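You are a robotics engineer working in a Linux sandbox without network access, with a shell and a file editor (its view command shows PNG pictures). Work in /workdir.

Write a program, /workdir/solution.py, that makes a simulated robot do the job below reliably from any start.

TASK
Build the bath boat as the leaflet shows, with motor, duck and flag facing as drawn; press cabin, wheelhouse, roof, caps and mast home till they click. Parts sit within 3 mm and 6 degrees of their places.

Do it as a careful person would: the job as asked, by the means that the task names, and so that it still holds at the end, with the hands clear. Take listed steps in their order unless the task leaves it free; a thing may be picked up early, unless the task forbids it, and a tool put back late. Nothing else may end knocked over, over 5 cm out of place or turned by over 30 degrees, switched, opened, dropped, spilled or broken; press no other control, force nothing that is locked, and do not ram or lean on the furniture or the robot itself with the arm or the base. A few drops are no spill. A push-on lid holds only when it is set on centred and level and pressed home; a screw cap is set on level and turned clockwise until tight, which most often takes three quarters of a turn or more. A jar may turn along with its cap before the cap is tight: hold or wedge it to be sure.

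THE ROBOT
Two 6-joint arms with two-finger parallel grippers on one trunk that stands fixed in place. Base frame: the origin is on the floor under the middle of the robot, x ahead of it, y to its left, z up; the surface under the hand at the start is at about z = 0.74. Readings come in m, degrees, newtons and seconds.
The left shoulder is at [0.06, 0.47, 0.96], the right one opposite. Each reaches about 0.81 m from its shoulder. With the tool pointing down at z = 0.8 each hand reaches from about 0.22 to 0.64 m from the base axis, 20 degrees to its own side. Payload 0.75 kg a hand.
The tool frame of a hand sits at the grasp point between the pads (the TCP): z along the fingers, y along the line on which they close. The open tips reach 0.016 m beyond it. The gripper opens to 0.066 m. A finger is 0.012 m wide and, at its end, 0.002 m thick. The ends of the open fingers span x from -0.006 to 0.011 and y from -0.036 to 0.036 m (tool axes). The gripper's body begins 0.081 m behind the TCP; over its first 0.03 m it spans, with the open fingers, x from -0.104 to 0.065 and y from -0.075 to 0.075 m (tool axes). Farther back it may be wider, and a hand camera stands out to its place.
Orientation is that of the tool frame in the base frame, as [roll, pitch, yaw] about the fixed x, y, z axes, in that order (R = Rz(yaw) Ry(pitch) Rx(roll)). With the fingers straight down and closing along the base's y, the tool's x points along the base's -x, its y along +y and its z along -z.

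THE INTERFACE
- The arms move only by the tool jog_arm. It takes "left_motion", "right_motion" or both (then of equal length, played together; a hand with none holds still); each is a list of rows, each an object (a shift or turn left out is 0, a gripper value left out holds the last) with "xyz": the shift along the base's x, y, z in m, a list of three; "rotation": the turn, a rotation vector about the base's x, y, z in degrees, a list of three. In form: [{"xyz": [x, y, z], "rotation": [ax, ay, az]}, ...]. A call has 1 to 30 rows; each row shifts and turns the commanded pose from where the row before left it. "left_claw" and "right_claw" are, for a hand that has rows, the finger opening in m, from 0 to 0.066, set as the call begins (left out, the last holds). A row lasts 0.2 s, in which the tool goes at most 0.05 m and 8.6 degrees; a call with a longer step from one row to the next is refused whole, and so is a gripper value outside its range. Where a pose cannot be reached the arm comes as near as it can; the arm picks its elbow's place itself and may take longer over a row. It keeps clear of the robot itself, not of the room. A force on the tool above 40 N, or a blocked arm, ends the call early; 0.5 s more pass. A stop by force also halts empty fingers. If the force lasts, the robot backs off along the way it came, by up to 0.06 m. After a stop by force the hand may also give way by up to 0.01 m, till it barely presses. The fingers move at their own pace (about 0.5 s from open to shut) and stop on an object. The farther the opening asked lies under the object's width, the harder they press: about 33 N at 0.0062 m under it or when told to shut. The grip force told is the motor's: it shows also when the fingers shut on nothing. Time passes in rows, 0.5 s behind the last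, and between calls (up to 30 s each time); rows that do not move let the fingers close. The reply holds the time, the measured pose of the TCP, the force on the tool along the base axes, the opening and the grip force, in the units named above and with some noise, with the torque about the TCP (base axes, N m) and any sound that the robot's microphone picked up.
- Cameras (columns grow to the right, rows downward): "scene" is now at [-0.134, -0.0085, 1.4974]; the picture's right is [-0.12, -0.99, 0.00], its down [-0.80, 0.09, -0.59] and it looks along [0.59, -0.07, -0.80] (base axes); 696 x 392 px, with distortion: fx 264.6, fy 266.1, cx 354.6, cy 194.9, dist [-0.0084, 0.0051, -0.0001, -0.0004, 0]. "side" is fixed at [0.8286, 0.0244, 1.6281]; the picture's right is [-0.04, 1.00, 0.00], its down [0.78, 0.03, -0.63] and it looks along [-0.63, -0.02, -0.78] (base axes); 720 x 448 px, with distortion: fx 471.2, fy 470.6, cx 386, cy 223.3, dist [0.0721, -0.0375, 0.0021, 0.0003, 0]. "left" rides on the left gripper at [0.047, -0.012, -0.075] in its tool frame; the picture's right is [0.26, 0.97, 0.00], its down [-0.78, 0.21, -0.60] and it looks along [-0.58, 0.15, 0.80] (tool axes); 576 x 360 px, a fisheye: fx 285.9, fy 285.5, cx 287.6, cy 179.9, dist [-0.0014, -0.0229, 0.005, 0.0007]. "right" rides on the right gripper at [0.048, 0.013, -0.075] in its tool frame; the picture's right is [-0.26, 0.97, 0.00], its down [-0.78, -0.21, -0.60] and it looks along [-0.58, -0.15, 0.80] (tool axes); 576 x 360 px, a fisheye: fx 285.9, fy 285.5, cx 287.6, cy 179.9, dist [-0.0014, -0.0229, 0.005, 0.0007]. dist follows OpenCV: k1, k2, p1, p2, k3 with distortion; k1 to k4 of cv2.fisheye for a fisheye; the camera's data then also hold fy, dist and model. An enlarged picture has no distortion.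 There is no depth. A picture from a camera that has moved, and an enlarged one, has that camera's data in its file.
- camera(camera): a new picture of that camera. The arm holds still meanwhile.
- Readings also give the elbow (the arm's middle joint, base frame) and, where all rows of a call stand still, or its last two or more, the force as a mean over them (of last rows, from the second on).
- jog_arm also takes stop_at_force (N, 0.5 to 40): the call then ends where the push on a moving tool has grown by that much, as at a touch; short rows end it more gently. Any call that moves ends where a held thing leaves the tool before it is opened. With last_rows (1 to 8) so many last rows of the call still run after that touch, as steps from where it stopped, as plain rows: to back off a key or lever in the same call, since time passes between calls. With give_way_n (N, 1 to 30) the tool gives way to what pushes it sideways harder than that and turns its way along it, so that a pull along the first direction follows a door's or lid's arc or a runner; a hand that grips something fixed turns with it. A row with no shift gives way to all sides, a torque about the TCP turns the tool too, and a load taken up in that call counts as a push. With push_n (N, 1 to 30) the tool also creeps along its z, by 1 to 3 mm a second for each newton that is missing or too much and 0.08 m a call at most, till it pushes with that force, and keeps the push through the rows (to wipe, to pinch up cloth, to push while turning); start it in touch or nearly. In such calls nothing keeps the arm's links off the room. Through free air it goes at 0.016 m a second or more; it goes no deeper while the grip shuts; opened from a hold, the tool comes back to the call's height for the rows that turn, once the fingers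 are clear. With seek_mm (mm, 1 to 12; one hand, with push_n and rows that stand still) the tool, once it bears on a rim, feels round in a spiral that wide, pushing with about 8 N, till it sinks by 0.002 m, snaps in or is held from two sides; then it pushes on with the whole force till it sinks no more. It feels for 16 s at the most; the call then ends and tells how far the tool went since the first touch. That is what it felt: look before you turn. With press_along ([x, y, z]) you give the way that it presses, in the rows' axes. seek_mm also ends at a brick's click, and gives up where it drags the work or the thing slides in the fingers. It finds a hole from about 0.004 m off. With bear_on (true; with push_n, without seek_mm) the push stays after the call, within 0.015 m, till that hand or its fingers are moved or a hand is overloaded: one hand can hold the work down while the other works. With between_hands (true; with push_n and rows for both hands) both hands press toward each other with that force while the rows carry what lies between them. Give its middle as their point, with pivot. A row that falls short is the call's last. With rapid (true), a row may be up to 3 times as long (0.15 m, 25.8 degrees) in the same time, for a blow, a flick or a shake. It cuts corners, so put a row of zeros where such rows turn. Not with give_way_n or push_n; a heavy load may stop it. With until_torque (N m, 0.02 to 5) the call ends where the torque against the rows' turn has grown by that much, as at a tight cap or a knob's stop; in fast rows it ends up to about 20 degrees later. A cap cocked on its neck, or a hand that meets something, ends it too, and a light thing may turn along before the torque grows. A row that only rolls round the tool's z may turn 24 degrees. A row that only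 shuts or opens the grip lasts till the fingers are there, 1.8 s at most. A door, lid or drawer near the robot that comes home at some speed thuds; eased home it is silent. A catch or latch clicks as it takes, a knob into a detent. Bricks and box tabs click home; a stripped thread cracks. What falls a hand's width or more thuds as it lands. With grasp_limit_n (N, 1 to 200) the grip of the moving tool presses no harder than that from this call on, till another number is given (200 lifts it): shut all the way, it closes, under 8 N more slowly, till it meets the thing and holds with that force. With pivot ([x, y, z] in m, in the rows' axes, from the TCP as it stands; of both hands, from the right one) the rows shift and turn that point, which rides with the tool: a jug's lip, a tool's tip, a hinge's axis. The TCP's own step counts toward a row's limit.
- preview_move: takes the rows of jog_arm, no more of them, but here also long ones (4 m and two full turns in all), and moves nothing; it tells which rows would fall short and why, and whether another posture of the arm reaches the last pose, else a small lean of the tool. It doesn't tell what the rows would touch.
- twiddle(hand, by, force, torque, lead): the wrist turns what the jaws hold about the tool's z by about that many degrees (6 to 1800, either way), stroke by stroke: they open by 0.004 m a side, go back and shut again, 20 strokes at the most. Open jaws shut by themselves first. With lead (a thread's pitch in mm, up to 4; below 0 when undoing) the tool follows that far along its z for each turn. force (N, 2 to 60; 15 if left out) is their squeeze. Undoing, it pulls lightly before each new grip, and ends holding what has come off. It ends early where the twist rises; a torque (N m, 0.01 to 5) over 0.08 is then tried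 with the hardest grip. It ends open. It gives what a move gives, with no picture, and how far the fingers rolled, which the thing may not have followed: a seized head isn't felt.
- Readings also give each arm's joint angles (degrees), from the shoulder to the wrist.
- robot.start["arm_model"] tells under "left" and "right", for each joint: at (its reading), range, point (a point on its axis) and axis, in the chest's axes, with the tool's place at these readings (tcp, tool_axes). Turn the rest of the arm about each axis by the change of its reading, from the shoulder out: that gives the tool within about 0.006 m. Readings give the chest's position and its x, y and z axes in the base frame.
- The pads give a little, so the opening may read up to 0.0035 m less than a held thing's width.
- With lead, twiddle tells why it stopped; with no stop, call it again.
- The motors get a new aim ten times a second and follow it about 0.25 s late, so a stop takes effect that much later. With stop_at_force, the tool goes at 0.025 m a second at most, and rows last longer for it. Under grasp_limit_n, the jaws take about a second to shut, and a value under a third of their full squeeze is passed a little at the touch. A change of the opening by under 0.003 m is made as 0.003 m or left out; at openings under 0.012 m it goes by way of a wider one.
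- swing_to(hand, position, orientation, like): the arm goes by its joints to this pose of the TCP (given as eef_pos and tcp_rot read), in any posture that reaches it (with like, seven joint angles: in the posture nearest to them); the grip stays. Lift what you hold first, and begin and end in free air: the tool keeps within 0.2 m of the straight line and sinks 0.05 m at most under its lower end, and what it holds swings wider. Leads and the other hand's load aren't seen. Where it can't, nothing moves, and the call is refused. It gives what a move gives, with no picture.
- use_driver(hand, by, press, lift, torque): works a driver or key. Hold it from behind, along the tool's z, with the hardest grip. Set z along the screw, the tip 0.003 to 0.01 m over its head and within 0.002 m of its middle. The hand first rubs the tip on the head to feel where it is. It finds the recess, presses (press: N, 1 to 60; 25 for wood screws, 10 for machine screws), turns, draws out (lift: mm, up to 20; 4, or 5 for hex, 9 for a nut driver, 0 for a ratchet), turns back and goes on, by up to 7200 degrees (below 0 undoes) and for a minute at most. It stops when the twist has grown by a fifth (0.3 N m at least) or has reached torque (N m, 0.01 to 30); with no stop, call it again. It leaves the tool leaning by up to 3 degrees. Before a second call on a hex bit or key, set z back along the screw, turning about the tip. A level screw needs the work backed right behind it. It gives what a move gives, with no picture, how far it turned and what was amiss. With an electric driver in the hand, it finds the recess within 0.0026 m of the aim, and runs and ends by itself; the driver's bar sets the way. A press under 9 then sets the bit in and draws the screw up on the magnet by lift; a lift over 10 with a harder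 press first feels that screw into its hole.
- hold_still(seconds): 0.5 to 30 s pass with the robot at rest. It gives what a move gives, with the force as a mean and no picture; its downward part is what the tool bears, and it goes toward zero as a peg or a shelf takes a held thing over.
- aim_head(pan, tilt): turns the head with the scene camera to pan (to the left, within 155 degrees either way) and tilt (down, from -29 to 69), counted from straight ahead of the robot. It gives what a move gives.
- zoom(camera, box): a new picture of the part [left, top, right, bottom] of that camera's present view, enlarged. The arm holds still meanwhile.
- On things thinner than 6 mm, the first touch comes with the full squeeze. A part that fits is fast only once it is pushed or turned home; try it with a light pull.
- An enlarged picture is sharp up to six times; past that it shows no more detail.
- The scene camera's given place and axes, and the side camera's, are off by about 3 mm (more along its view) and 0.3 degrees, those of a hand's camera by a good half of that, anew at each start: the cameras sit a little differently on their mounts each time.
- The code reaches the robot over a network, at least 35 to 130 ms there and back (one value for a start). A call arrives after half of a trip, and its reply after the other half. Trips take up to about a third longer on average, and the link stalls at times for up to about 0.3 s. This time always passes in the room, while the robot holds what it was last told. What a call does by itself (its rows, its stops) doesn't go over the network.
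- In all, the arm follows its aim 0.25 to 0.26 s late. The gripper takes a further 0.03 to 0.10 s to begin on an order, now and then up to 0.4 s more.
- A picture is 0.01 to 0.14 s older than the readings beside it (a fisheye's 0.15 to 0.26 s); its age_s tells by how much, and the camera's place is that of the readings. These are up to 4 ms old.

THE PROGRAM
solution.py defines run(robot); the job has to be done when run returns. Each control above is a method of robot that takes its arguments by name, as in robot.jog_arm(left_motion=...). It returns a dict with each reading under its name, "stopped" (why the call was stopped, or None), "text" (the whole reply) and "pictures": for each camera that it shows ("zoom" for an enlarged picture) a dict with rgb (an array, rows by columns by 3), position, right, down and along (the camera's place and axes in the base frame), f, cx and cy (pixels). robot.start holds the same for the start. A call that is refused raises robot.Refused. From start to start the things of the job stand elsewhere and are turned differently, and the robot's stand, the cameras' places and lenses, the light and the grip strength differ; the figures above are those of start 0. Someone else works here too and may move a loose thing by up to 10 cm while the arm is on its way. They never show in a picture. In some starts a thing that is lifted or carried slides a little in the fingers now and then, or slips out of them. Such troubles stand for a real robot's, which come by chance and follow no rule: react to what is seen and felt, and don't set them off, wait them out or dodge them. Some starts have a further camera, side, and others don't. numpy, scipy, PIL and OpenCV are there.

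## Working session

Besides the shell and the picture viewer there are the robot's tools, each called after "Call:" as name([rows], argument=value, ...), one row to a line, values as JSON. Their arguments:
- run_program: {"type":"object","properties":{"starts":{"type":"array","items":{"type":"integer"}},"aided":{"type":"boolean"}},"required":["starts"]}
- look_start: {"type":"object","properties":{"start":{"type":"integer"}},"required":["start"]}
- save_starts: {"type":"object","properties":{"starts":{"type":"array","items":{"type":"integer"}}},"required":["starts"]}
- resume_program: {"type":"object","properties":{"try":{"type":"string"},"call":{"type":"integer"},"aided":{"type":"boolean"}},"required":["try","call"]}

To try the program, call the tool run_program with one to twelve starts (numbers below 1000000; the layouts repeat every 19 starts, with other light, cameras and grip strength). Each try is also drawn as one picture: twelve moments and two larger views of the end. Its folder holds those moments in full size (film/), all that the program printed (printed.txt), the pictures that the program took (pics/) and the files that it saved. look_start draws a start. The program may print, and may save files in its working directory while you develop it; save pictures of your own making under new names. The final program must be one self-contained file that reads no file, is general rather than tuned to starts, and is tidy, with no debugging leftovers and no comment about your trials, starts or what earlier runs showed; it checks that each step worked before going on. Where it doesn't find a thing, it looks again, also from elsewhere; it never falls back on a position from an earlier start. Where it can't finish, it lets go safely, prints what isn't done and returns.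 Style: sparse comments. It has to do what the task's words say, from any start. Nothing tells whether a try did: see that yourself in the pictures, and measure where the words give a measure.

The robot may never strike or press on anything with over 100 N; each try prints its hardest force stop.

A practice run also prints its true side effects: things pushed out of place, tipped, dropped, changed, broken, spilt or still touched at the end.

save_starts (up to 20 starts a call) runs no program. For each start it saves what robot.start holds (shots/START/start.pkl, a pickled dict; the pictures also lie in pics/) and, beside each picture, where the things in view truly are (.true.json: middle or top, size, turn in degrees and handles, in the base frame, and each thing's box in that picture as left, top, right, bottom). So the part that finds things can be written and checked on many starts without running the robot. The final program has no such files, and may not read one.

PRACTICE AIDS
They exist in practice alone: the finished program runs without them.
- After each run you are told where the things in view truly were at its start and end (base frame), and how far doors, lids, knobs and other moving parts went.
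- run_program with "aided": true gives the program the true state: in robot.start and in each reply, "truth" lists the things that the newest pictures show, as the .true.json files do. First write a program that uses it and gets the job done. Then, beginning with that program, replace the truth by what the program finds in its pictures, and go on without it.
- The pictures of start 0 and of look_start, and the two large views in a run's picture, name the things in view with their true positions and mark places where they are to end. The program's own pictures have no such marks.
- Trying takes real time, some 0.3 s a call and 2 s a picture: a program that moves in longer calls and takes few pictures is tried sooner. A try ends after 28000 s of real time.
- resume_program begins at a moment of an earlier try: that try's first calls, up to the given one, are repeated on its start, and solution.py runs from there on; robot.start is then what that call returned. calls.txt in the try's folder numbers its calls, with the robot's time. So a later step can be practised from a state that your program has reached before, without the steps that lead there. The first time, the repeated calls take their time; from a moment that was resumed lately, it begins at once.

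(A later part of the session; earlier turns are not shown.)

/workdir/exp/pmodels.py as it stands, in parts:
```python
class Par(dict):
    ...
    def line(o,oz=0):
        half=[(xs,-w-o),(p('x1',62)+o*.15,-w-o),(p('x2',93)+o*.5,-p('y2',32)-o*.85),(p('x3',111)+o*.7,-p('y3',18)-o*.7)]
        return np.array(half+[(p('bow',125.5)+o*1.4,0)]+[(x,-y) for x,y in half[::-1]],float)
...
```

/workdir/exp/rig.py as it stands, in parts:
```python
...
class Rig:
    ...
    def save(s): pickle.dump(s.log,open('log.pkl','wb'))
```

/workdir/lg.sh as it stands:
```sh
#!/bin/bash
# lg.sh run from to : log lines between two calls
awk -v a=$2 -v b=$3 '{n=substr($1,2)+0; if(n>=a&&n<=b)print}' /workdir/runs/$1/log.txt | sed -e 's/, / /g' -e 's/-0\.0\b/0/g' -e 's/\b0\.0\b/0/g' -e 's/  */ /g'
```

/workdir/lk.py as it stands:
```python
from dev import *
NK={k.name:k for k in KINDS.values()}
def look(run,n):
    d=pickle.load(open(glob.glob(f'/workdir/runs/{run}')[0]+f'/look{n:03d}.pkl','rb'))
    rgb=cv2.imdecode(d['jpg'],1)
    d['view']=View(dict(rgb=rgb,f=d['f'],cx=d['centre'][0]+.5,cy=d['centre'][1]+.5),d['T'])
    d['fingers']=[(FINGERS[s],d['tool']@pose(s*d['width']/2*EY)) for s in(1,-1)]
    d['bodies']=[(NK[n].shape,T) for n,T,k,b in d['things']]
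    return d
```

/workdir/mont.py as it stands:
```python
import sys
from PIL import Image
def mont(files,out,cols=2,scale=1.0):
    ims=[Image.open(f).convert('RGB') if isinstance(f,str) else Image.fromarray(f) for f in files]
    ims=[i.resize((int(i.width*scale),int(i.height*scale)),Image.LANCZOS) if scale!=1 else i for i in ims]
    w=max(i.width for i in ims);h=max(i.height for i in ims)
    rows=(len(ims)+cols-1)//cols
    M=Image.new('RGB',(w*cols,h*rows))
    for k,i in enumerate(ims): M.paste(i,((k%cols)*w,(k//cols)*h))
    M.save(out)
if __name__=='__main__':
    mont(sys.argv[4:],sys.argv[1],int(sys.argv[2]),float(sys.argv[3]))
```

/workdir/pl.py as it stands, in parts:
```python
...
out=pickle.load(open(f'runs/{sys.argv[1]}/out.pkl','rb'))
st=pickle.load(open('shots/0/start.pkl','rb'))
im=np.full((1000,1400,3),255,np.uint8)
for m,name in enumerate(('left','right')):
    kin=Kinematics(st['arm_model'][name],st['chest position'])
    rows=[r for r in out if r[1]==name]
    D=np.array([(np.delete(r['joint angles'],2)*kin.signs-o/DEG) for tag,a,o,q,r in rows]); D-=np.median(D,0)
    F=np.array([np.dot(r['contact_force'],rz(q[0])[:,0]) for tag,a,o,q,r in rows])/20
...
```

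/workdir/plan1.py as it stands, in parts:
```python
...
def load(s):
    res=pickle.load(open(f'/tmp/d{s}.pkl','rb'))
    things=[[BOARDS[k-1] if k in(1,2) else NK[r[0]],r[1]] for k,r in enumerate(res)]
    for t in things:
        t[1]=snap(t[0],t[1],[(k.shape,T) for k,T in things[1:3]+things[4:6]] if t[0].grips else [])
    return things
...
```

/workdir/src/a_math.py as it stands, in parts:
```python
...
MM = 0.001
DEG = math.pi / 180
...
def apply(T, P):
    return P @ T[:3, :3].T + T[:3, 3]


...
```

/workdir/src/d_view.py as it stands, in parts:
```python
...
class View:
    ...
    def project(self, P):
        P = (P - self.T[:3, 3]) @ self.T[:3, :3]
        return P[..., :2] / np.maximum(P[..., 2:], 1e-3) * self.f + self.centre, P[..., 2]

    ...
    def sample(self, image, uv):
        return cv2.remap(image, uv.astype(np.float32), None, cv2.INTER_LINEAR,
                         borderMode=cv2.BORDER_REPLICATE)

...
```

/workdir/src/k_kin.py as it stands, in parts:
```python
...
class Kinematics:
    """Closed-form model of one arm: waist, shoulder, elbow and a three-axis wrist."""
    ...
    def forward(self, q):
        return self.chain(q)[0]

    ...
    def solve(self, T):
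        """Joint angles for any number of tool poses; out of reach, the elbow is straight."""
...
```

View /workdir/pics/a.png

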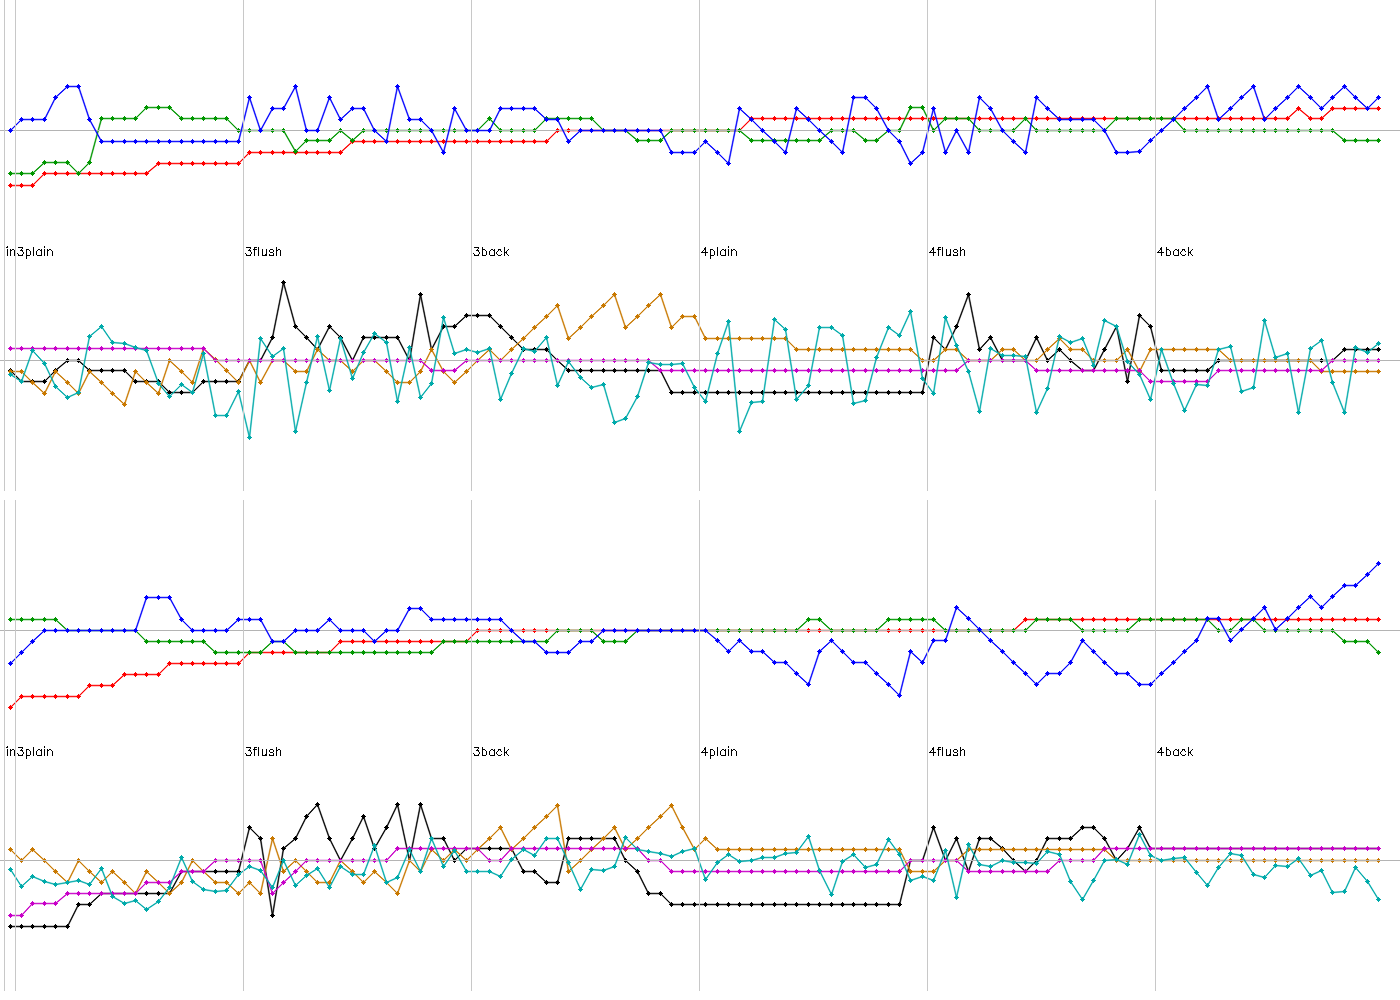

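```bash
cd /workdir; export OMP_NUM_THREADS=1 OPENBLAS_NUM_THREADS=1; cat > t.py <<'E'
from dev import *
out=pickle.load(open('runs/015_start0/out.pkl','rb'))
st=pickle.load(open('shots/0/start.pkl','rb'))
rng=np.random.default_rng(0)
def quant(Rm,kind,res):
    r=Rotation.from_matrix(Rm.reshape(-1,3,3))
    f=lambda v:np.round(v/res)*res
    if kind=='rotvec': o=Rotation.from_rotvec(f(r.as_rotvec()))
    elif kind=='quat': o=Rotation.from_quat(np.round(r.as_quat()/(res/2))*(res/2))
    elif kind=='euler': o=Rotation.from_euler('xyz',f(r.as_euler('xyz')))
    elif kind=='none': o=r
    return o.as_matrix().reshape(Rm.shape)
for name in ('left','right'):
    kin=Kinematics(st['arm_model'][name],st['chest position'])
    rows=[r for r in out if r[1]==name]
    T=np.array([kin.forward(r[2]) for r in rows]); raw=np.array([np.delete(r[4]['joint angles'],2)*kin.signs for r in rows])
    use=np.array(['flush' not in r[0] for r in rows]); use[:3]=False
    def cost(offs,kind,res):
        TT=np.repeat(T[None],len(offs),0); TT[...,:3,:3]=quant(T[None,:,:3,:3]@Rotation.from_rotvec(offs).as_matrix()[:,None],kind,res)
        o=kin.solve(TT)[...,3:]/DEG; q=o[:,0]; Q=[]
        for t in range(len(T)): q=np.clip(q,o[:,t]-.1,o[:,t]+.1); Q.append(q)
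        e=(np.stack(Q,1)-raw[:,3:])
        d=np.diff(e,axis=1)[:,use[1:]&use[:-1]]
        return np.sqrt((d**2).mean((1,2)))
    print(name,'none',cost(np.zeros((1,3)),'none',1))
    for kind in('rotvec','quat','euler'):
        res=[]
        for r in (0.004,0.005,0.006,0.007,0.0078,0.00873,0.01,0.0123):
            offs=rng.uniform(-.5,.5,(600,3))*DEG; c=cost(offs,kind,r); res.append(round(c.min(),3))
        print(name,kind,np.array(res)*100)
E
python t.py
```

```text
left none [0.11]
left rotvec [11.1 10.5 11.6 11.2 12.5 13.  13.1 14. ]
left quat [11.6 11.6 12.9 13.2 12.9 12.9 15.8 18.5]
left euler [10.7 11.7 12.5 13.  14.  15.1 16.5 17.4]
right none [0.1]
right rotvec [10.5 11.  10.4 11.9 12.5 13.  14.4 14.5]
right quat [10.8 11.8 11.7 12.6 12.7 14.9 16.3 17.2]
right euler [10.8 10.9 12.8 12.9 13.1 13.2 15.5 16.4]
```

```bash
cd /workdir; ./lg.sh 010_start10 294 303 | cut -c1-190; ./lg.sh 010_start10 265 268 | grep -v fit | cut -c1-190; python - <<'E'
from dev import *
st=pickle.load(open('shots/0/start.pkl','rb'))
for n in('left','right'):
    k=Kinematics(st['arm_model'][n],st['chest position']); print(k.low/DEG,k.high/DEG,k.upper,k.fore,k.hand,k.crook/DEG)
E
```

```text
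[294] fit hull ok e0.53 p1.9 n300 m0 [0 -0.3 0] [0 0 0]
[294] fit paddle wheel ok e0.50 p1.9 n300 m4 [1.3 -1.2 0.9] [0.3 -0.1 -0.6]
[294] = hull at [0.3298 -0.0068 0.7627] yaw -90.6 tilt 0.1 sd [0.4 0.4 0.3] [0.1 0.1 0.2] true [0.334 -0.006 0.763] -91.0 0
[294] = paddle wheel at [0.3312 0.1059 0.7741] yaw -91.1 tilt 90.2 sd [0.3 0.3 0.7] [0.4 0.5 0.4] true [0.335 0.105 0.774] 89.0 34
[294] SITS paddle wheel True [0.4 0.2 0.2] [-0.1 0 -0.4]
[294] PLAN cabin left final False cost 5.1 lean 50->40 w38 goal [0.42 0.32 0.748] t 0
[294] PICK cabin
[295] l go p[0.3324 0.0982 0.8653] off [0.9 -0.3 0.4] [-0.3 -0.1 0.1] F [-0.27 0.59 -6.69] w66.0 q [-54 28 89 0 62 39]
[296] TEXT None ["left hand out of reach approached as far as the arm can: row 11 (row 11: the arm can't take that pose from this posture; short by 0.018 m and 4.0 degrees)"]
[296] l go p[0.4612 0.3894 0.8612] off [79.2 -77.6 -4.6] [21.9 8.2 -15.4] F [8.2 -1.7 -5.4] w66.0 q [-12 7 133 -3 2 31]
[297] TEXT None ["left hand out of reach approached as far as the arm can: row 1 (row 1: the arm can't take that pose from this posture; short by 0.009 m and 3.0 degrees)"]
[297] l go p[0.4601 0.389 0.8622] off [77.5 -79.1 30.7] [21.5 8.3 -15.8] F [9.3 -2.3 -5.5] w66.0 q [-11 7 133 -7 2 36]
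[297] LOOK 48 l ['cabin']
[298] TROUBLE the cabin is not where it was
[298] PLAN cabin left final False cost 5.1 lean 50->40 w38 goal [0.42 0.32 0.748] t 0
[298] PICK cabin
[299] l go p[0.2997 0.2667 1.0285] off [-81.3 -199.1 157.2] [-48.5 35.7 -46.9] F [-8.28 1.03 -0.1] w66.0 q [-3 -5 133 -75 84 67]
[300] TEXT None ['left hand out of reach approached as far as the arm can: row 8 (row 8: joint 5 at its end (1 is at the shoulder); short by 0.014 m and 5.0 degrees)']
[301] TEXT None ['left hand out of reach approached as far as the arm can: row 1 (row 1: joint 5 at its end (1 is at the shoulder); short by 0.014 m and 6.0 degrees)']
[301] l go p[0.2545 0.309 1.1234] off [-128.4 -162.4 285.2] [-78.2 43.8 -76.7] F [-8.7 1.6 -0.1] w66.0 q [-1 3 129 -84 125 69]
[301] LOOK 49 l ['cabin']
[302] TROUBLE the cabin is not where it was
[302] PLAN cabin left final False cost 5.1 lean 50->40 w38 goal [0.42 0.32 0.748] t 0
[302] PICK cabin
[303] TEXT None ['left hand out of reach approached as far as the arm can: row 3 (row 3: joint 5 at its end (1 is at the shoulder); short by 0.006 m and 3.0 degrees)']
[265] l go p[0.5069 0.2352 0.8365] off [-2.0 1.7 -2.5] [0.1 0.4 -0.1] F [-8.48 5.03 1.42] w65.7 q -+++--
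[265] miss [2.1 -1.7 2.5] [-0.3 -0.8 0] 
[266] l grip 54.0 -> 53.8 F [-6.59 4.23 1.31] 0.1
[267] l go p[0.5103 0.2314 0.8282] off [1.4 -2.2 2.1] [-0.1 -0.1 -0.3] F [2.33 -0.7 3.76] w53.8 q -++--+
[267] miss [-1.5 2.2 -2.1] [0.2 0 0.3] 
[267] LOOK 43 l ['paddle wheel']
[268] = paddle wheel at [0.5084 0.2372 0.775] yaw -79.0 tilt 89.8 sd [0.2 0.2 0.4] [0.2 0.1 0.2] true [0.513 0.235 0.775] 101.0 29
[-175. -104.    2. -175. -105. -175.] [175.  70. 178. 175. 126. 175.] 0.30588329473836917 0.30004752956823355 0.19971527232537825 11.225733251974678
[-175. -104.    2. -175. -105. -175.] [175.  70. 178. 175. 126. 175.] 0.30586678472825385 0.29990775248399293 0.19971124154638867 11.227957942332084
```

```bash
cd /workdir; export OMP_NUM_THREADS=1 OPENBLAS_NUM_THREADS=1; cat > t.py <<'E'
from dev import *
out=pickle.load(open('runs/014_start0/out.pkl','rb'))
st=pickle.load(open('shots/0/start.pkl','rb'))
for name in ('left','right'):
    kin=Kinematics(st['arm_model'][name],st['chest position'])
    D=np.array([(o-q)/DEG for tag,a,o,q,r in out if a==name and tag=='rep'])
    print(name,(D[1::2].mean(0)-D[::2].mean(0))/2)
E
python t.py
cat > t.py <<'E'
from lk import *
ims=[]
for run,n in (('010_start10',26),('010_start10',19),('010_start0',15)):
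    d=look(run,n); v=d['view']; T=d['bodies'][5][1]
    g=np.dstack(np.meshgrid(np.arange(-20,20,.1),np.arange(-15,15,.1),[32.3]))*MM
    im=v.sample(v.rgb,v.project(apply(T,g))[0])
    im=np.ascontiguousarray(im)
    for x in range(0,400,50): cv2.line(im,(x,0),(x,300),(255,0,0),1)
    for y in range(0,300,50): cv2.line(im,(0,y),(400,y),(255,0,0),1)
    ims.append(im)
Image.fromarray(np.hstack(ims)).save('pics/a.png')
E
python t.py
```

```text
left [ 0.01  1.22 -0.64  0.    0.26  0.  ]
right [-0.01  0.99 -0.56  0.    0.26 -0.03]
```

View /workdir/pics/a.png

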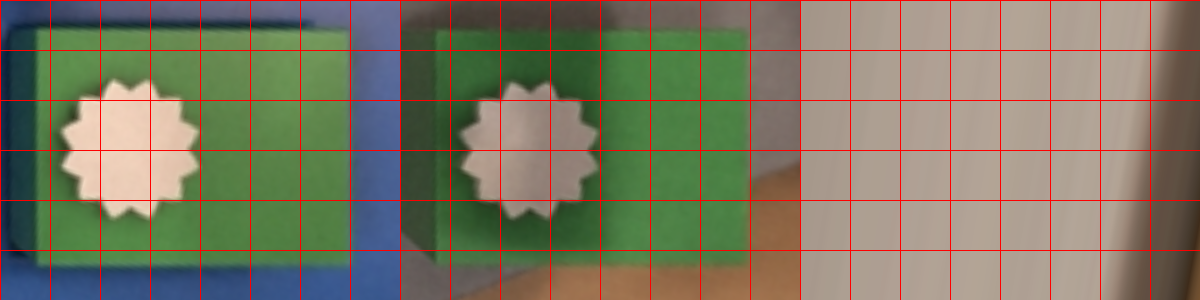

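```bash
cd /workdir; ls; wc -l src/*.py; cat mk.sh; cat lg.sh; cat exp/limit.py
```

```text
an1.py
an2.py
an3.py
an4.py
an5.py
arm1.pkl
arm1.py
armfit.py
calib0.py
calib1.py
col0.py
col1.py
det1.py
dev.py
ds.py
exp
fingfit.py
fitall.py
hooks.py
hull0.pkl
kin0.py
lg.sh
lk.py
mk.sh
mont.py
par.json
parfit.py
parts0.pkl
pics
pl.py
plan1.py
plot.py
runs
shots
showtrue.py
solution.py
src
start0
t.py
tri.py
truthlib.py
   101 src/a_math.py
   100 src/b_shape.py
    59 src/c_colour.py
   259 src/c_parts.py
   195 src/d_view.py
   112 src/e_fit.py
   115 src/f_find.py
    57 src/k_kin.py
   135 src/l_belief.py
   255 src/m_plan.py
   185 src/n_arm.py
   298 src/o_eyes.py
   295 src/p_job.py
  2166 total
#!/bin/bash
# dev build: pieces, an optional override, hooks
cd /workdir; cat src/*.py $1 hooks.py > solution.py; python -c "import ast;ast.parse(open('solution.py').read())"
#!/bin/bash
# lg.sh run from to : log lines between two calls
awk -v a=$2 -v b=$3 '{n=substr($1,2)+0; if(n>=a&&n<=b)print}' /workdir/runs/$1/log.txt | sed -e 's/, / /g' -e 's/-0\.0\b/0/g' -e 's/\b0\.0\b/0/g' -e 's/  */ /g'
STEPS_ALL=STEPS; LIMIT=4
def build(self):
    self.survey(); self.tour(); self.caution = 0; self.berth()
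    for seat in STEPS[:LIMIT]: self.install(seat)
Builder.build=build
```

```bash
cd /workdir; cat src/n_arm.py
```

```text
# ---------------------------------------------------------------- moving an arm

DOWN = np.diag([-1.0, 1, -1])
WIDE = 0.066
PLAY = np.array([0.13, 1.9, 0.42, 0.19, 0.3, 0.17]) * DEG
STIFFNESS = np.array([200, 290, 400, 40, 115, 29])
STILL = {"xyz": [0, 0, 0]}


class Trouble(Exception):
    pass


class Finger:
    def __init__(self, arm, side):
        self.arm, self.side, self.jacobian = arm, side, arm.tool.jacobian

    @property
    def body(self):
        return FINGERS[self.side], self.arm.tool.T @ pose(self.side * self.arm.width / 2 * EY)


class Arm:
    """Drives one arm by its joints, allowing for their sag and for the play that friction gives them."""

    def __init__(self, robot, belief, name):
        start = robot.start
        self.robot, self.name, self.side = robot, name, 1 if name == "left" else -1
        self.kin = Kinematics(start["arm_model"][name], start["chest position"])
        self.tool = Tool(belief, self.kin)
        self.fingers = [Finger(self, side) for side in (1, -1)]
        self.housing = housing_points(self.side)
        self.held, self.parked, self.looseness = None, False, np.ones(6)
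        self.read(start)
        self.take_stock()
        self.mount = inv(self.reading) @ camera_pose(start["pictures"][name])
        self.camera = Frame(belief, self.mount, doubts(2.5, 2.5, 0.25, 0.25), self.tool)

    def read(self, reply):
        told = {key.split("_", 1)[1]: value for key, value in reply.items() if key.startswith(self.name + "_")}
        self.reading = pose(told["eef_pos"], Rotation.from_euler("xyz", told["tcp_rot"], degrees=True).as_matrix())
        self.width, self.force = told["width"], np.array(told.get("mean force", told["contact_force"]))
        self.clicked, self.stopped = "click" in reply["text"].lower(), reply.get("stopped")
        self.match(self.reading, np.radians(np.delete(told["joint angles"], 2)) * self.kin.signs)

    def match(self, T, q):
        """Sharpens the rounded joint readings by the tool's read pose."""
        weights = 1 / np.repeat([0.05 * MM, 0.05 * DEG], 3)
        for _ in range(2):
            J = weights[:, None] * self.kin.jacobian(q)
            q = q + np.linalg.solve(J.T @ J + np.eye(6) / (0.5 * DEG) ** 2, J.T @ (weights * gap(self.kin.forward(q), T)))
        self.tool.read(q)

    def take_stock(self):
        self.command, self.order = self.reading, self.tool.q
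        self.sag, self.taken = np.zeros(6), np.zeros(6)

    def photo(self):
        picture = self.robot.zoom(camera=self.name, box=[108, 0, 468, 360])["pictures"]["zoom"]
        self.match(camera_pose(picture) @ inv(self.mount), self.tool.q)
        return View(picture, self.camera.T)

    def send(self, orders, **options):
        rows = []
        for order in orders:
            T = self.kin.forward(order)
            step = gap(self.command, T)
            n = int(max(norm(step[:3]) / 0.048, norm(step[3:]) / (8.4 * DEG))) + 1
            rows += [{"xyz": (step[:3] / n).tolist(), "rotation": np.degrees(step[3:] / n).tolist()}] * n
            self.command, self.order = T, order
        rows += [STILL] * (2 if rows else 3)
        for first in range(0, len(rows), 30):
            reply = self.robot.jog_arm(**{self.name + "_motion": rows[first:first + 30]}, **options)
            self.read(reply)
            if self.stopped:
                self.take_stock()
                raise Trouble(self.stopped)

    def grip(self, width):
        self.send([], **{self.name + "_claw": float(np.clip(width, 0, WIDE))})

    def play(self):
        reach = norm((self.reading[:3, 3] - self.kin.shoulder)[:2])
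        return PLAY * self.looseness * [1, reach, 1, 1, 1, 1]

    def follow(self, path, pace=0.04, push=None):
        """Moves through these joint readings. With push it bears down with so many newtons, and learns nothing."""
        path = np.array([self.tool.q, *path])
        poses = [self.kin.forward(q) for q in path]
        steps = np.array([gap(a, b) for a, b in zip(poses, poses[1:])])
        lengths = np.maximum(np.linalg.norm(steps[:, :3], axis=1) / pace,
                             np.linalg.norm(steps[:, 3:], axis=1) / (8 * DEG)) + 1e-9
        rows = np.arange(int(lengths.sum() + 2.6))
        speeds = np.minimum(np.minimum(rows, rows[::-1]) + 0.5, 2.0)
        marks = np.cumsum(speeds) / speeds.sum() * lengths.sum()
        track = np.column_stack([np.interp(marks, np.r_[0, np.cumsum(lengths)], column) for column in path.T])
        load = -(push or 0) * self.kin.jacobian(path[-1])[2] / STIFFNESS
        play, before, orders = self.play(), self.taken, []
        offset = self.order - path[0] - before * play
        for last, q, share in zip([path[0], *track], track, marks / marks[-1]):
            self.taken = np.where(np.abs(q - last) > 1e-8, np.sign(q - last), self.taken)
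            if not orders and np.any(self.taken != before):
                orders.append(last + offset + self.taken * play)
            orders.append(q + offset + share * (self.sag + load - offset) + self.taken * play)
        self.parked = False
        self.send(orders)
        if push is None:
            if np.abs(path[-1] - path[0]).max() < 4 * DEG:
                over = (self.tool.q - path[-1]) * self.taken * (self.taken * before < 0)
                self.looseness = np.clip(self.looseness * (1 - 0.3 * over / play), 0.4, 1.8)
            self.sag = self.order - self.tool.q - self.taken * self.play()

    def miss(self, goal, point, q):
        """How far a point of the tool is from where it should be, and how the joints change that."""
        T = self.tool.at(q)
        here = apply(T, point)
        J = lever(here - T[:3, 3]) @ block_diag(*[self.tool.parent.T[:3, :3]] * 2) @ self.kin.jacobian(q + self.tool.offsets)
        return np.r_[apply(goal, point) - here, gap(T, goal)[3:]], J

    def steer(self, goal, point=np.zeros(3), pace=0.008, push=None, slack=(0.35, 0.7, 0.7)):
        """A short move toward a true pose; joints that would have to turn back for little gain stay still."""
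        weights = 1 / np.array([slack[0] * MM] * 2 + [slack[1] * MM] + [slack[2] * DEG] * 3)
        q = want = self.tool.q
        for _ in range(5):
            error, J = self.miss(goal, point, want)
            J = weights[:, None] * J
            want = want + np.linalg.solve(J.T @ J + np.eye(6) / (6 * DEG) ** 2, J.T @ (weights * error))
        options = []
        for used in map(np.array, itertools.product((True, False), repeat=6)):
            A, change = J[:, used], np.zeros(6)
            change[used] = (want - q)[used] + np.linalg.solve(
                A.T @ A + np.eye(used.sum()) / DEG ** 2, A.T @ J[:, ~used] @ (want - q)[~used])
            unsure = np.where(change * self.taken > 0, 0.015 * DEG, 0.22 * self.play()) * used
            options.append((norm(J @ (q + change - want)) ** 2 + norm(J * unsure) ** 2, change))
        change = min(options, key=lambda option: option[0])[1]
        if change.any() or push is not None:
            self.follow([q + change], pace, push)
        return change.any()

    def reach(self, goal, point=np.zeros(3), slack=(0.35, 1.5, 0.7), tries=4):
        for _ in range(tries):
            error = self.miss(goal, point, self.tool.q)[0]
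            if (norm(error[:2]) < 1.3 * slack[0] * MM and abs(error[2]) < 1.3 * slack[1] * MM
                    and norm(error[3:]) < 1.5 * slack[2] * DEG) or not self.steer(goal, point, slack=slack):
                break

    def points(self, width=None):
        half = (self.width if width is None else width) / 2
        P = [P + out * half for P, out in (TIPS, SHANKS)] + [self.housing]
        return np.vstack(P + ([apply(self.held.local, surface(self.held.shape, 6))] if self.held else []))

    def column(self, T, height, pull, near):
        """Joint readings from a pose straight up to a height, drawn in by pull or as the reach demands."""
        path = []
        rise = max(0.0, height - T[2, 3])
        for up in np.linspace(0, rise, int(rise / 0.02) + 2):
            arm = T[:3, 3] + up * EZ - self.kin.hand * T[:3, 2] - self.kin.shoulder
            limit = max(0.985 * (self.kin.upper + self.kin.fore), norm(arm - up * EZ))
            inward = max(norm(arm[:2]) - math.sqrt(limit ** 2 - arm[2] ** 2), min(pull, max(0, up - 0.03)))
            goal = inv(self.tool.parent.T) @ shifted(T, up * EZ - inward * unit(arm * [1, 1, 0]))
            near = self.kin.nearest(goal, near + self.tool.offsets) - self.tool.offsets
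            path.append(near)
        return path

    def route(self, goal, relief, margin, descent):
        """Up, across and down to a pose, no higher than the things on the way demand."""
        start, points, routes = self.tool.T, self.points(), []
        lowest = min(max(start[2, 3], goal[2, 3] + descent), min(start[2, 3], goal[2, 3]) + 0.1)
        for height, pull in itertools.product(lowest + np.arange(0, 0.25, 0.02), (0, 0.06)):
            up = self.column(start, height, pull, self.tool.q)
            down = self.column(goal, height, pull, self.tool.joints_for(goal))[::-1]
            across = np.linspace(up[-1], down[0], int(np.abs(down[0] - up[-1]) @ [30, 30, 20, 10, 10, 5]) + 2)
            P = placed(np.array([self.tool.at(q) for q in across]), points)
            fair, tight = (c.min() for c in relief.clearance(P, 15 + margin, 7))
            routes.append((min(tight, 0.02) - 0.001 * len(routes) ** 0.5, [up, across, down]))
            if fair > (14 + margin) * MM:
                return routes[-1][1]
        return max(routes, key=lambda route: route[0])[1]

    def fly(self, goal, relief, margin, descent=0.0):
        for leg in self.route(goal, relief, margin, descent):
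            if np.abs(leg[-1] - leg[0]).max() > 0.3 * DEG:
                self.follow(leg[1:])
```

```bash
cd /workdir; cat src/p_job.py
```

```text
# ---------------------------------------------------------------- building

class Builder(Bench):
    def __init__(self, robot):
        super().__init__(robot)
        self.hold, self.shunned = None, []

    def mate(self, seat):
        return next(t for t in self.things if t.kind is seat.mate)

    def misfit(self, part, seat):
        """Shift and turn from the nearest right place to a part, in the mate's axes."""
        goal = min((seat.local @ fit for fit in part.kind.fits), key=lambda T: norm(gap(T, inv(self.mate(seat).T) @ part.T)[3:]))
        here = inv(self.mate(seat).T) @ part.T
        turn = gap(goal, here)[3:]
        if len(part.kind.fits) >= 24:
            turn = rotvec(align(goal[:3, 2], here[:3, 2]))
        return np.r_[middle(part.shape, here) - middle(part.shape, goal), turn]

    def stops(self, part, seat, relief, all_ways):
        kind, now = part.kind, levelled(part.kind, -part.T[2, :3])
        downs = [] if kind is MAST else [kind.rests[0]]
        if abs(now[2]) < 0.5:
            downs.append(now)
        if all_ways:
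            downs += [levelled(kind, down) for down in kind.rests[1:]]
        spots = free_spots(self.arms, relief, self.inside, min(kind.shape.radius, 0.05), 2 if all_ways else 4)
        stops = [resting(kind.shape, down, a * DEG, spot) for spot in spots for a in range(0, 360, 30) for down in downs]
        if kind is MAST:
            stops += [self.mate(seat).T @ seat.local @ pose(R=rz(a * DEG)) for a in range(15, 360, 15)]
        return stops

    def next_move(self, part, seat):
        relief = self.relief(part)
        goals = [self.mate(seat).T @ seat.local @ fit for fit in part.kind.fits]
        best = None
        for effort in range(3):
            stops = self.stops(part, seat, relief, effort == 2) if effort else ()
            best = plan(self.arms, part.kind, part.T, goals, relief, stops, seat.entry, True, 0.0, self.hold, self.shunned)
            if best and (effort or best.cost < EXTRA_MOVE + 0.5):
                return best
        raise Trouble(f"no way to take the {part.name} to its place")

    def way_in(self, part, move, relief):
        """The direction from which the open fingers can reach a grasp."""
        T = part.T @ move.grasp
        ways = [unit(EZ - T[:3, 1] * T[2, 1]), -T[:3, 2]]
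        play = (move.opening - move.width) / 2

        def bumps(way):
            poses = np.array([shifted(T, way * d) for d in (0.006, 0.014, 0.024, 0.036)])
            room = room_cost(relief, move.arm.side, poses, np.full(4, move.width), np.full(4, play))
            return np.isinf(room).sum() + sum(not Grasps.clear(part.kind, inv(part.T) @ P, move.width, play) for P in poses)

        return min(ways, key=bumps)

    def over(self, arm, T, relief, width, least):
        """The pose raised until the hand, opened so wide, is clear of all things."""
        clearance = relief.clearance(placed(T[None], arm.points(width)), 8)[0][0]
        return shifted(T, EZ * max(least, 0.012 - clearance))

    def check(self, arm, thing, *more):
        if thing not in self.look(arm, thing, *more):
            raise Trouble(f"the {thing.name} is not where it was")

    def pick(self, part, move):
        arm, planned = move.arm, part.T
        way = self.way_in(part, move, self.relief(part))

        def grasp(back):
            return shifted(part.T @ move.grasp, way * back)

        hover = self.over(arm, grasp(0.035), self.relief(), WIDE, 0.005)
        self.fly(arm, hover, 0.015)
        if arm.width < WIDE - 0.002:
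            arm.grip(WIDE)
        self.check(arm, part)
        change = gap(planned, part.T)
        if norm(middle(part.shape, planned) - part.middle) > 0.004 or norm(change[3:]) > 6 * DEG:
            return False
        arm.steer(grasp(0.035), move.pinch)
        arm.grip(move.opening)
        arm.steer(grasp(0.022), move.pinch)
        self.look(arm, part)
        if not part.known:
            raise Trouble(f"the {part.name} has moved")
        arm.reach(grasp(0.016), move.pinch, (0.6, 2, 1.2), 3)
        arm.steer(grasp(0.005), move.pinch, 0.005)
        arm.steer(grasp(0.0), move.pinch, 0.003, slack=(0.5, 0.35, 1.2))
        arm.reach(grasp(0.0), move.pinch, (0.8, 0.6, 1.5), 1)
        arm.grip(0)
        if not -0.0045 < arm.width - move.width < 0.002:
            self.shunned.append(move)
            arm.grip(move.opening)
            arm.steer(shifted(arm.tool.T, way * 0.035))
            part.loosen(doubts(3, 1, 5, 10))
            raise Trouble(f"the fingers missed the {part.name}")
        self.grasped(part, move)
        return True

    def grasped(self, part, move):
        """Takes in that the closed fingers have centred the part and squared it up."""
        arm = move.arm
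        part.hand_over(arm.tool)
        part.loosen(np.diag(np.square([0.6 * MM, 2 * MM, 0.6 * MM, 4 * DEG, 2 * DEG, 4 * DEG])))
        centre, axis = apply(move.grasp, move.pinch), move.grasp[:3, 1]
        if part.kind.rolls and abs(axis[2]) < 0.5:
            axis = unit(part.local[1, :3] * [1, 1, 0])
            centre = centre * [0, 0, 1]
        H = np.zeros((3, len(self.belief.P)))
        H[:, part.slot] = np.vstack([lever(apply(part.local, centre) - apply(part.local, part.pivot))[1], np.eye(6)[[3, 5]]])
        turn = rotvec(align(part.local[:3, :3] @ axis, EY))
        self.belief.observe(H, np.r_[-apply(part.local, centre)[1], turn[[0, 2]]], [0.3 * MM, DEG, DEG])
        arm.held, self.hold = part, move
        part.rested = part.built = False

    def lift(self, arm, height):
        start = arm.tool.T
        for up in np.linspace(0.006, height, math.ceil(height / 0.025) + 1):
            arm.steer(shifted(start, up * EZ), pace=0.004 if up < 0.01 else 0.008, slack=(0.5, 1.5, 1.5))

    def see_held(self, arm, *more):
        part = arm.held
        part.loosen(doubts(0.4, 0.4, 1, 1))
        seen = self.look(arm, part, *more)
        if part not in seen:
            part.loosen(doubts(3, 3, 10, 10))
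            seen = self.look(arm, part, *more)
        return seen

    def put(self, part, move, seat):
        """Sets the held part down at the move's goal, on the boat or on the table."""
        arm = move.arm
        on_boat = seat and norm((self.mate(seat).T @ seat.local)[:3, 3] - move.goal[:3, 3]) < 0.04
        mate = self.mate(seat) if on_boat else None
        local = inv(mate.T) @ move.goal if mate else move.goal
        entry = seat.entry if mate else 0.0
        lead = part.shape.middle - local[2, :3] * ((part.shape.convex - part.shape.middle) @ -local[2, :3]).max() * (part.kind is not WHEEL)

        def goal():
            return mate.T @ local if mate else local

        def aim(height):
            return shifted(goal(), goal()[:3, :3] @ local[2, :3] * height) @ inv(part.local), apply(part.local, lead)

        def height():
            return (apply(part.T, lead) - apply(goal(), lead))[2]

        self.fly(arm, aim(entry + 0.028)[0], 0.012)
        watch = [self.hull, mate] if mate else []
        for above in (0.028, 0.012, 0.004) if mate else (0.028, 0.01):
            if above < 0.02:
                arm.steer(*aim(entry + above + 0.003))
                arm.reach(*aim(entry + above), tries=2)
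            seen = self.see_held(arm, *watch)
            if mate and not self.hull.known:
                raise Trouble("the boat has moved")
            slid = gap(move.grasp, inv(part.local))
            if norm(apply(part.local @ move.grasp, move.pinch) - move.pinch) > 0.003 or norm(slid[3:]) > 10 * DEG:
                raise Trouble(f"the {part.name} has slid in the fingers")
            if norm(goal()[:3, 3] - move.goal[:3, 3]) > 0.012:
                raise Trouble("the boat has shifted")
        arm.reach(*aim(entry + 0.002), tries=3)
        stages = [entry - 0.002] * (entry > 0) + list(np.linspace(entry - 0.002, 0.003, math.ceil(entry / 0.015) + 1)[1:])
        for stage in stages:
            arm.steer(*aim(stage), 0.0025 if stage > entry - 0.003 else 0.004, push=0)
            if height() > stage + 0.0025:
                break
        clicks = move.final and mate and seat.clicks
        clicked = self.bear_down(arm, aim, height, 32 if clicks else 8, clicks, entry)
        if height() > 0.003 and not clicked:
            self.shunned.append(move)
            self.lift(arm, entry + 0.015)
            self.hull.loosen(doubts(2, 0, 0, 1))
            raise Trouble(f"the {part.name} does not go in")
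        self.release(part, move, mate)
        return clicked

    def bear_down(self, arm, aim, height, limit, clicks, entry):
        """Pushes harder step by step until the part is down, or has clicked."""
        force, clicked = 0, arm.clicked
        for _ in range(24):
            before = height()
            if clicked or (before < 0.0003 and not clicks):
                break
            arm.steer(*aim(max(before - 0.005, -0.0012)), 0.002, push=force)
            clicked = arm.clicked
            if before - height() < 0.0008 or (clicks and before < 0.001):
                if force >= (limit if height() < entry - 0.002 else 6) or (not clicks and height() < 0.0012):
                    break
                force += 4
        if force:
            arm.follow([arm.tool.q], push=0)
        return clicked

    def release(self, part, move, mate):
        arm = move.arm
        arm.grip(move.opening)
        arm.held = self.hold = None
        if mate:
            self.hull.loosen(doubts(1, 0, 0, 0.5))
        part.hand_over(self.hull if mate else None)
        part.loosen(doubts(1, 1, 2.5, 2) if mate else doubts(1.5, 1, 5, 3))
        self.rest(part)
        move.grasp = inv(part.T) @ arm.tool.T
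        way = self.way_in(part, move, self.relief(part))
        start = arm.tool.T
        arm.steer(shifted(start, way * 0.008), move.pinch, 0.004, slack=(0.5, 1.5, 1.5))
        arm.steer(shifted(start, way * 0.03), move.pinch, slack=(0.5, 1.5, 1.5))
        clear = self.over(arm, arm.tool.T, self.relief(), WIDE, 0.0)
        if clear[2, 3] > arm.tool.T[2, 3] + 0.006:
            arm.steer(clear, pace=0.015, slack=(1, 1.5, 1.5))
        arm.grip(WIDE)

    def recover(self):
        """After trouble: the hands go up a little, and what has left one of them counts as lost."""
        for arm in self.arms:
            if arm.held and arm.width < self.hold.width - 0.006:
                arm.held.hand_over(None)
                arm.held.known = arm.held.placed = False
                arm.held = self.hold = None
            if not arm.parked and arm.stopped:
                arm.follow([arm.tool.q])
                self.lift(arm, 0.02)

    def berth(self):
        """Brings the hull to where both arms can work on it."""
        for _ in range(6):
            try:
                self.locate(self.hull)
                relief = self.relief(self.hull)
                parts = [(t.kind, t.T if t.placed else self.hull.T) for t in self.things]
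                poses, costs, stay = berths(self.arms, self.hull.T, parts, relief, self.inside)
                if stay[0] and not self.hold:
                    return
                move = plan(self.arms, HULL, self.hull.T, poses[~stay], relief, (), 0.0, False, costs[~stay], self.hold, self.shunned)
                if not move:
                    return
                if self.hold or self.pick(self.hull, move):
                    self.lift(move.arm, 0.02)
                    self.put(self.hull, move, None)
                    self.check(move.arm, self.hull)
                    return
            except Trouble:
                self.recover()

    def install(self, seat):
        loose = [t for t in self.things if t.kind is seat.kind and not t.built]
        part = min(loose, key=lambda t: (not t.known, norm(t.middle - self.hull.middle)))
        self.shunned, reason = [], "it does not sit right"
        for _ in range(14):
            try:
                self.locate(part, self.hull)
                move = self.next_move(part, seat)
                if not self.hold:
                    seated = part.parent is self.hull
                    if not self.pick(part, move):
                        continue
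                    self.lift(move.arm, seat.entry + 0.012 if seated else 0.02)
                clicked = self.put(part, move, seat)
                self.look(move.arm, part, self.hull, *[self.mate(seat)] * move.final)
                if move.final and self.sits(part, seat) and (clicked or not seat.clicks):
                    part.built = True
                    return
            except Trouble as trouble:
                reason = str(trouble)
                self.recover()
        raise Trouble(f"the {part.name} is not in place: {reason}")

    def sits(self, part, seat):
        off = self.misfit(part, seat)
        return norm(off[:2]) < 0.0022 and abs(off[2]) < 0.0018 and norm(off[3:]) < 4.5 * DEG

    def build(self):
        self.survey()
        self.tour()
        self.caution = 0
        self.berth()
        for seat in STEPS:
            self.install(seat)

    def finish(self):
        for arm in self.arms:
            self.park(arm)


def run(robot):
    builder = Builder(robot)
    try:
        builder.build()
    except Trouble as trouble:
        print("The boat is not finished:", trouble)
    builder.finish()
```

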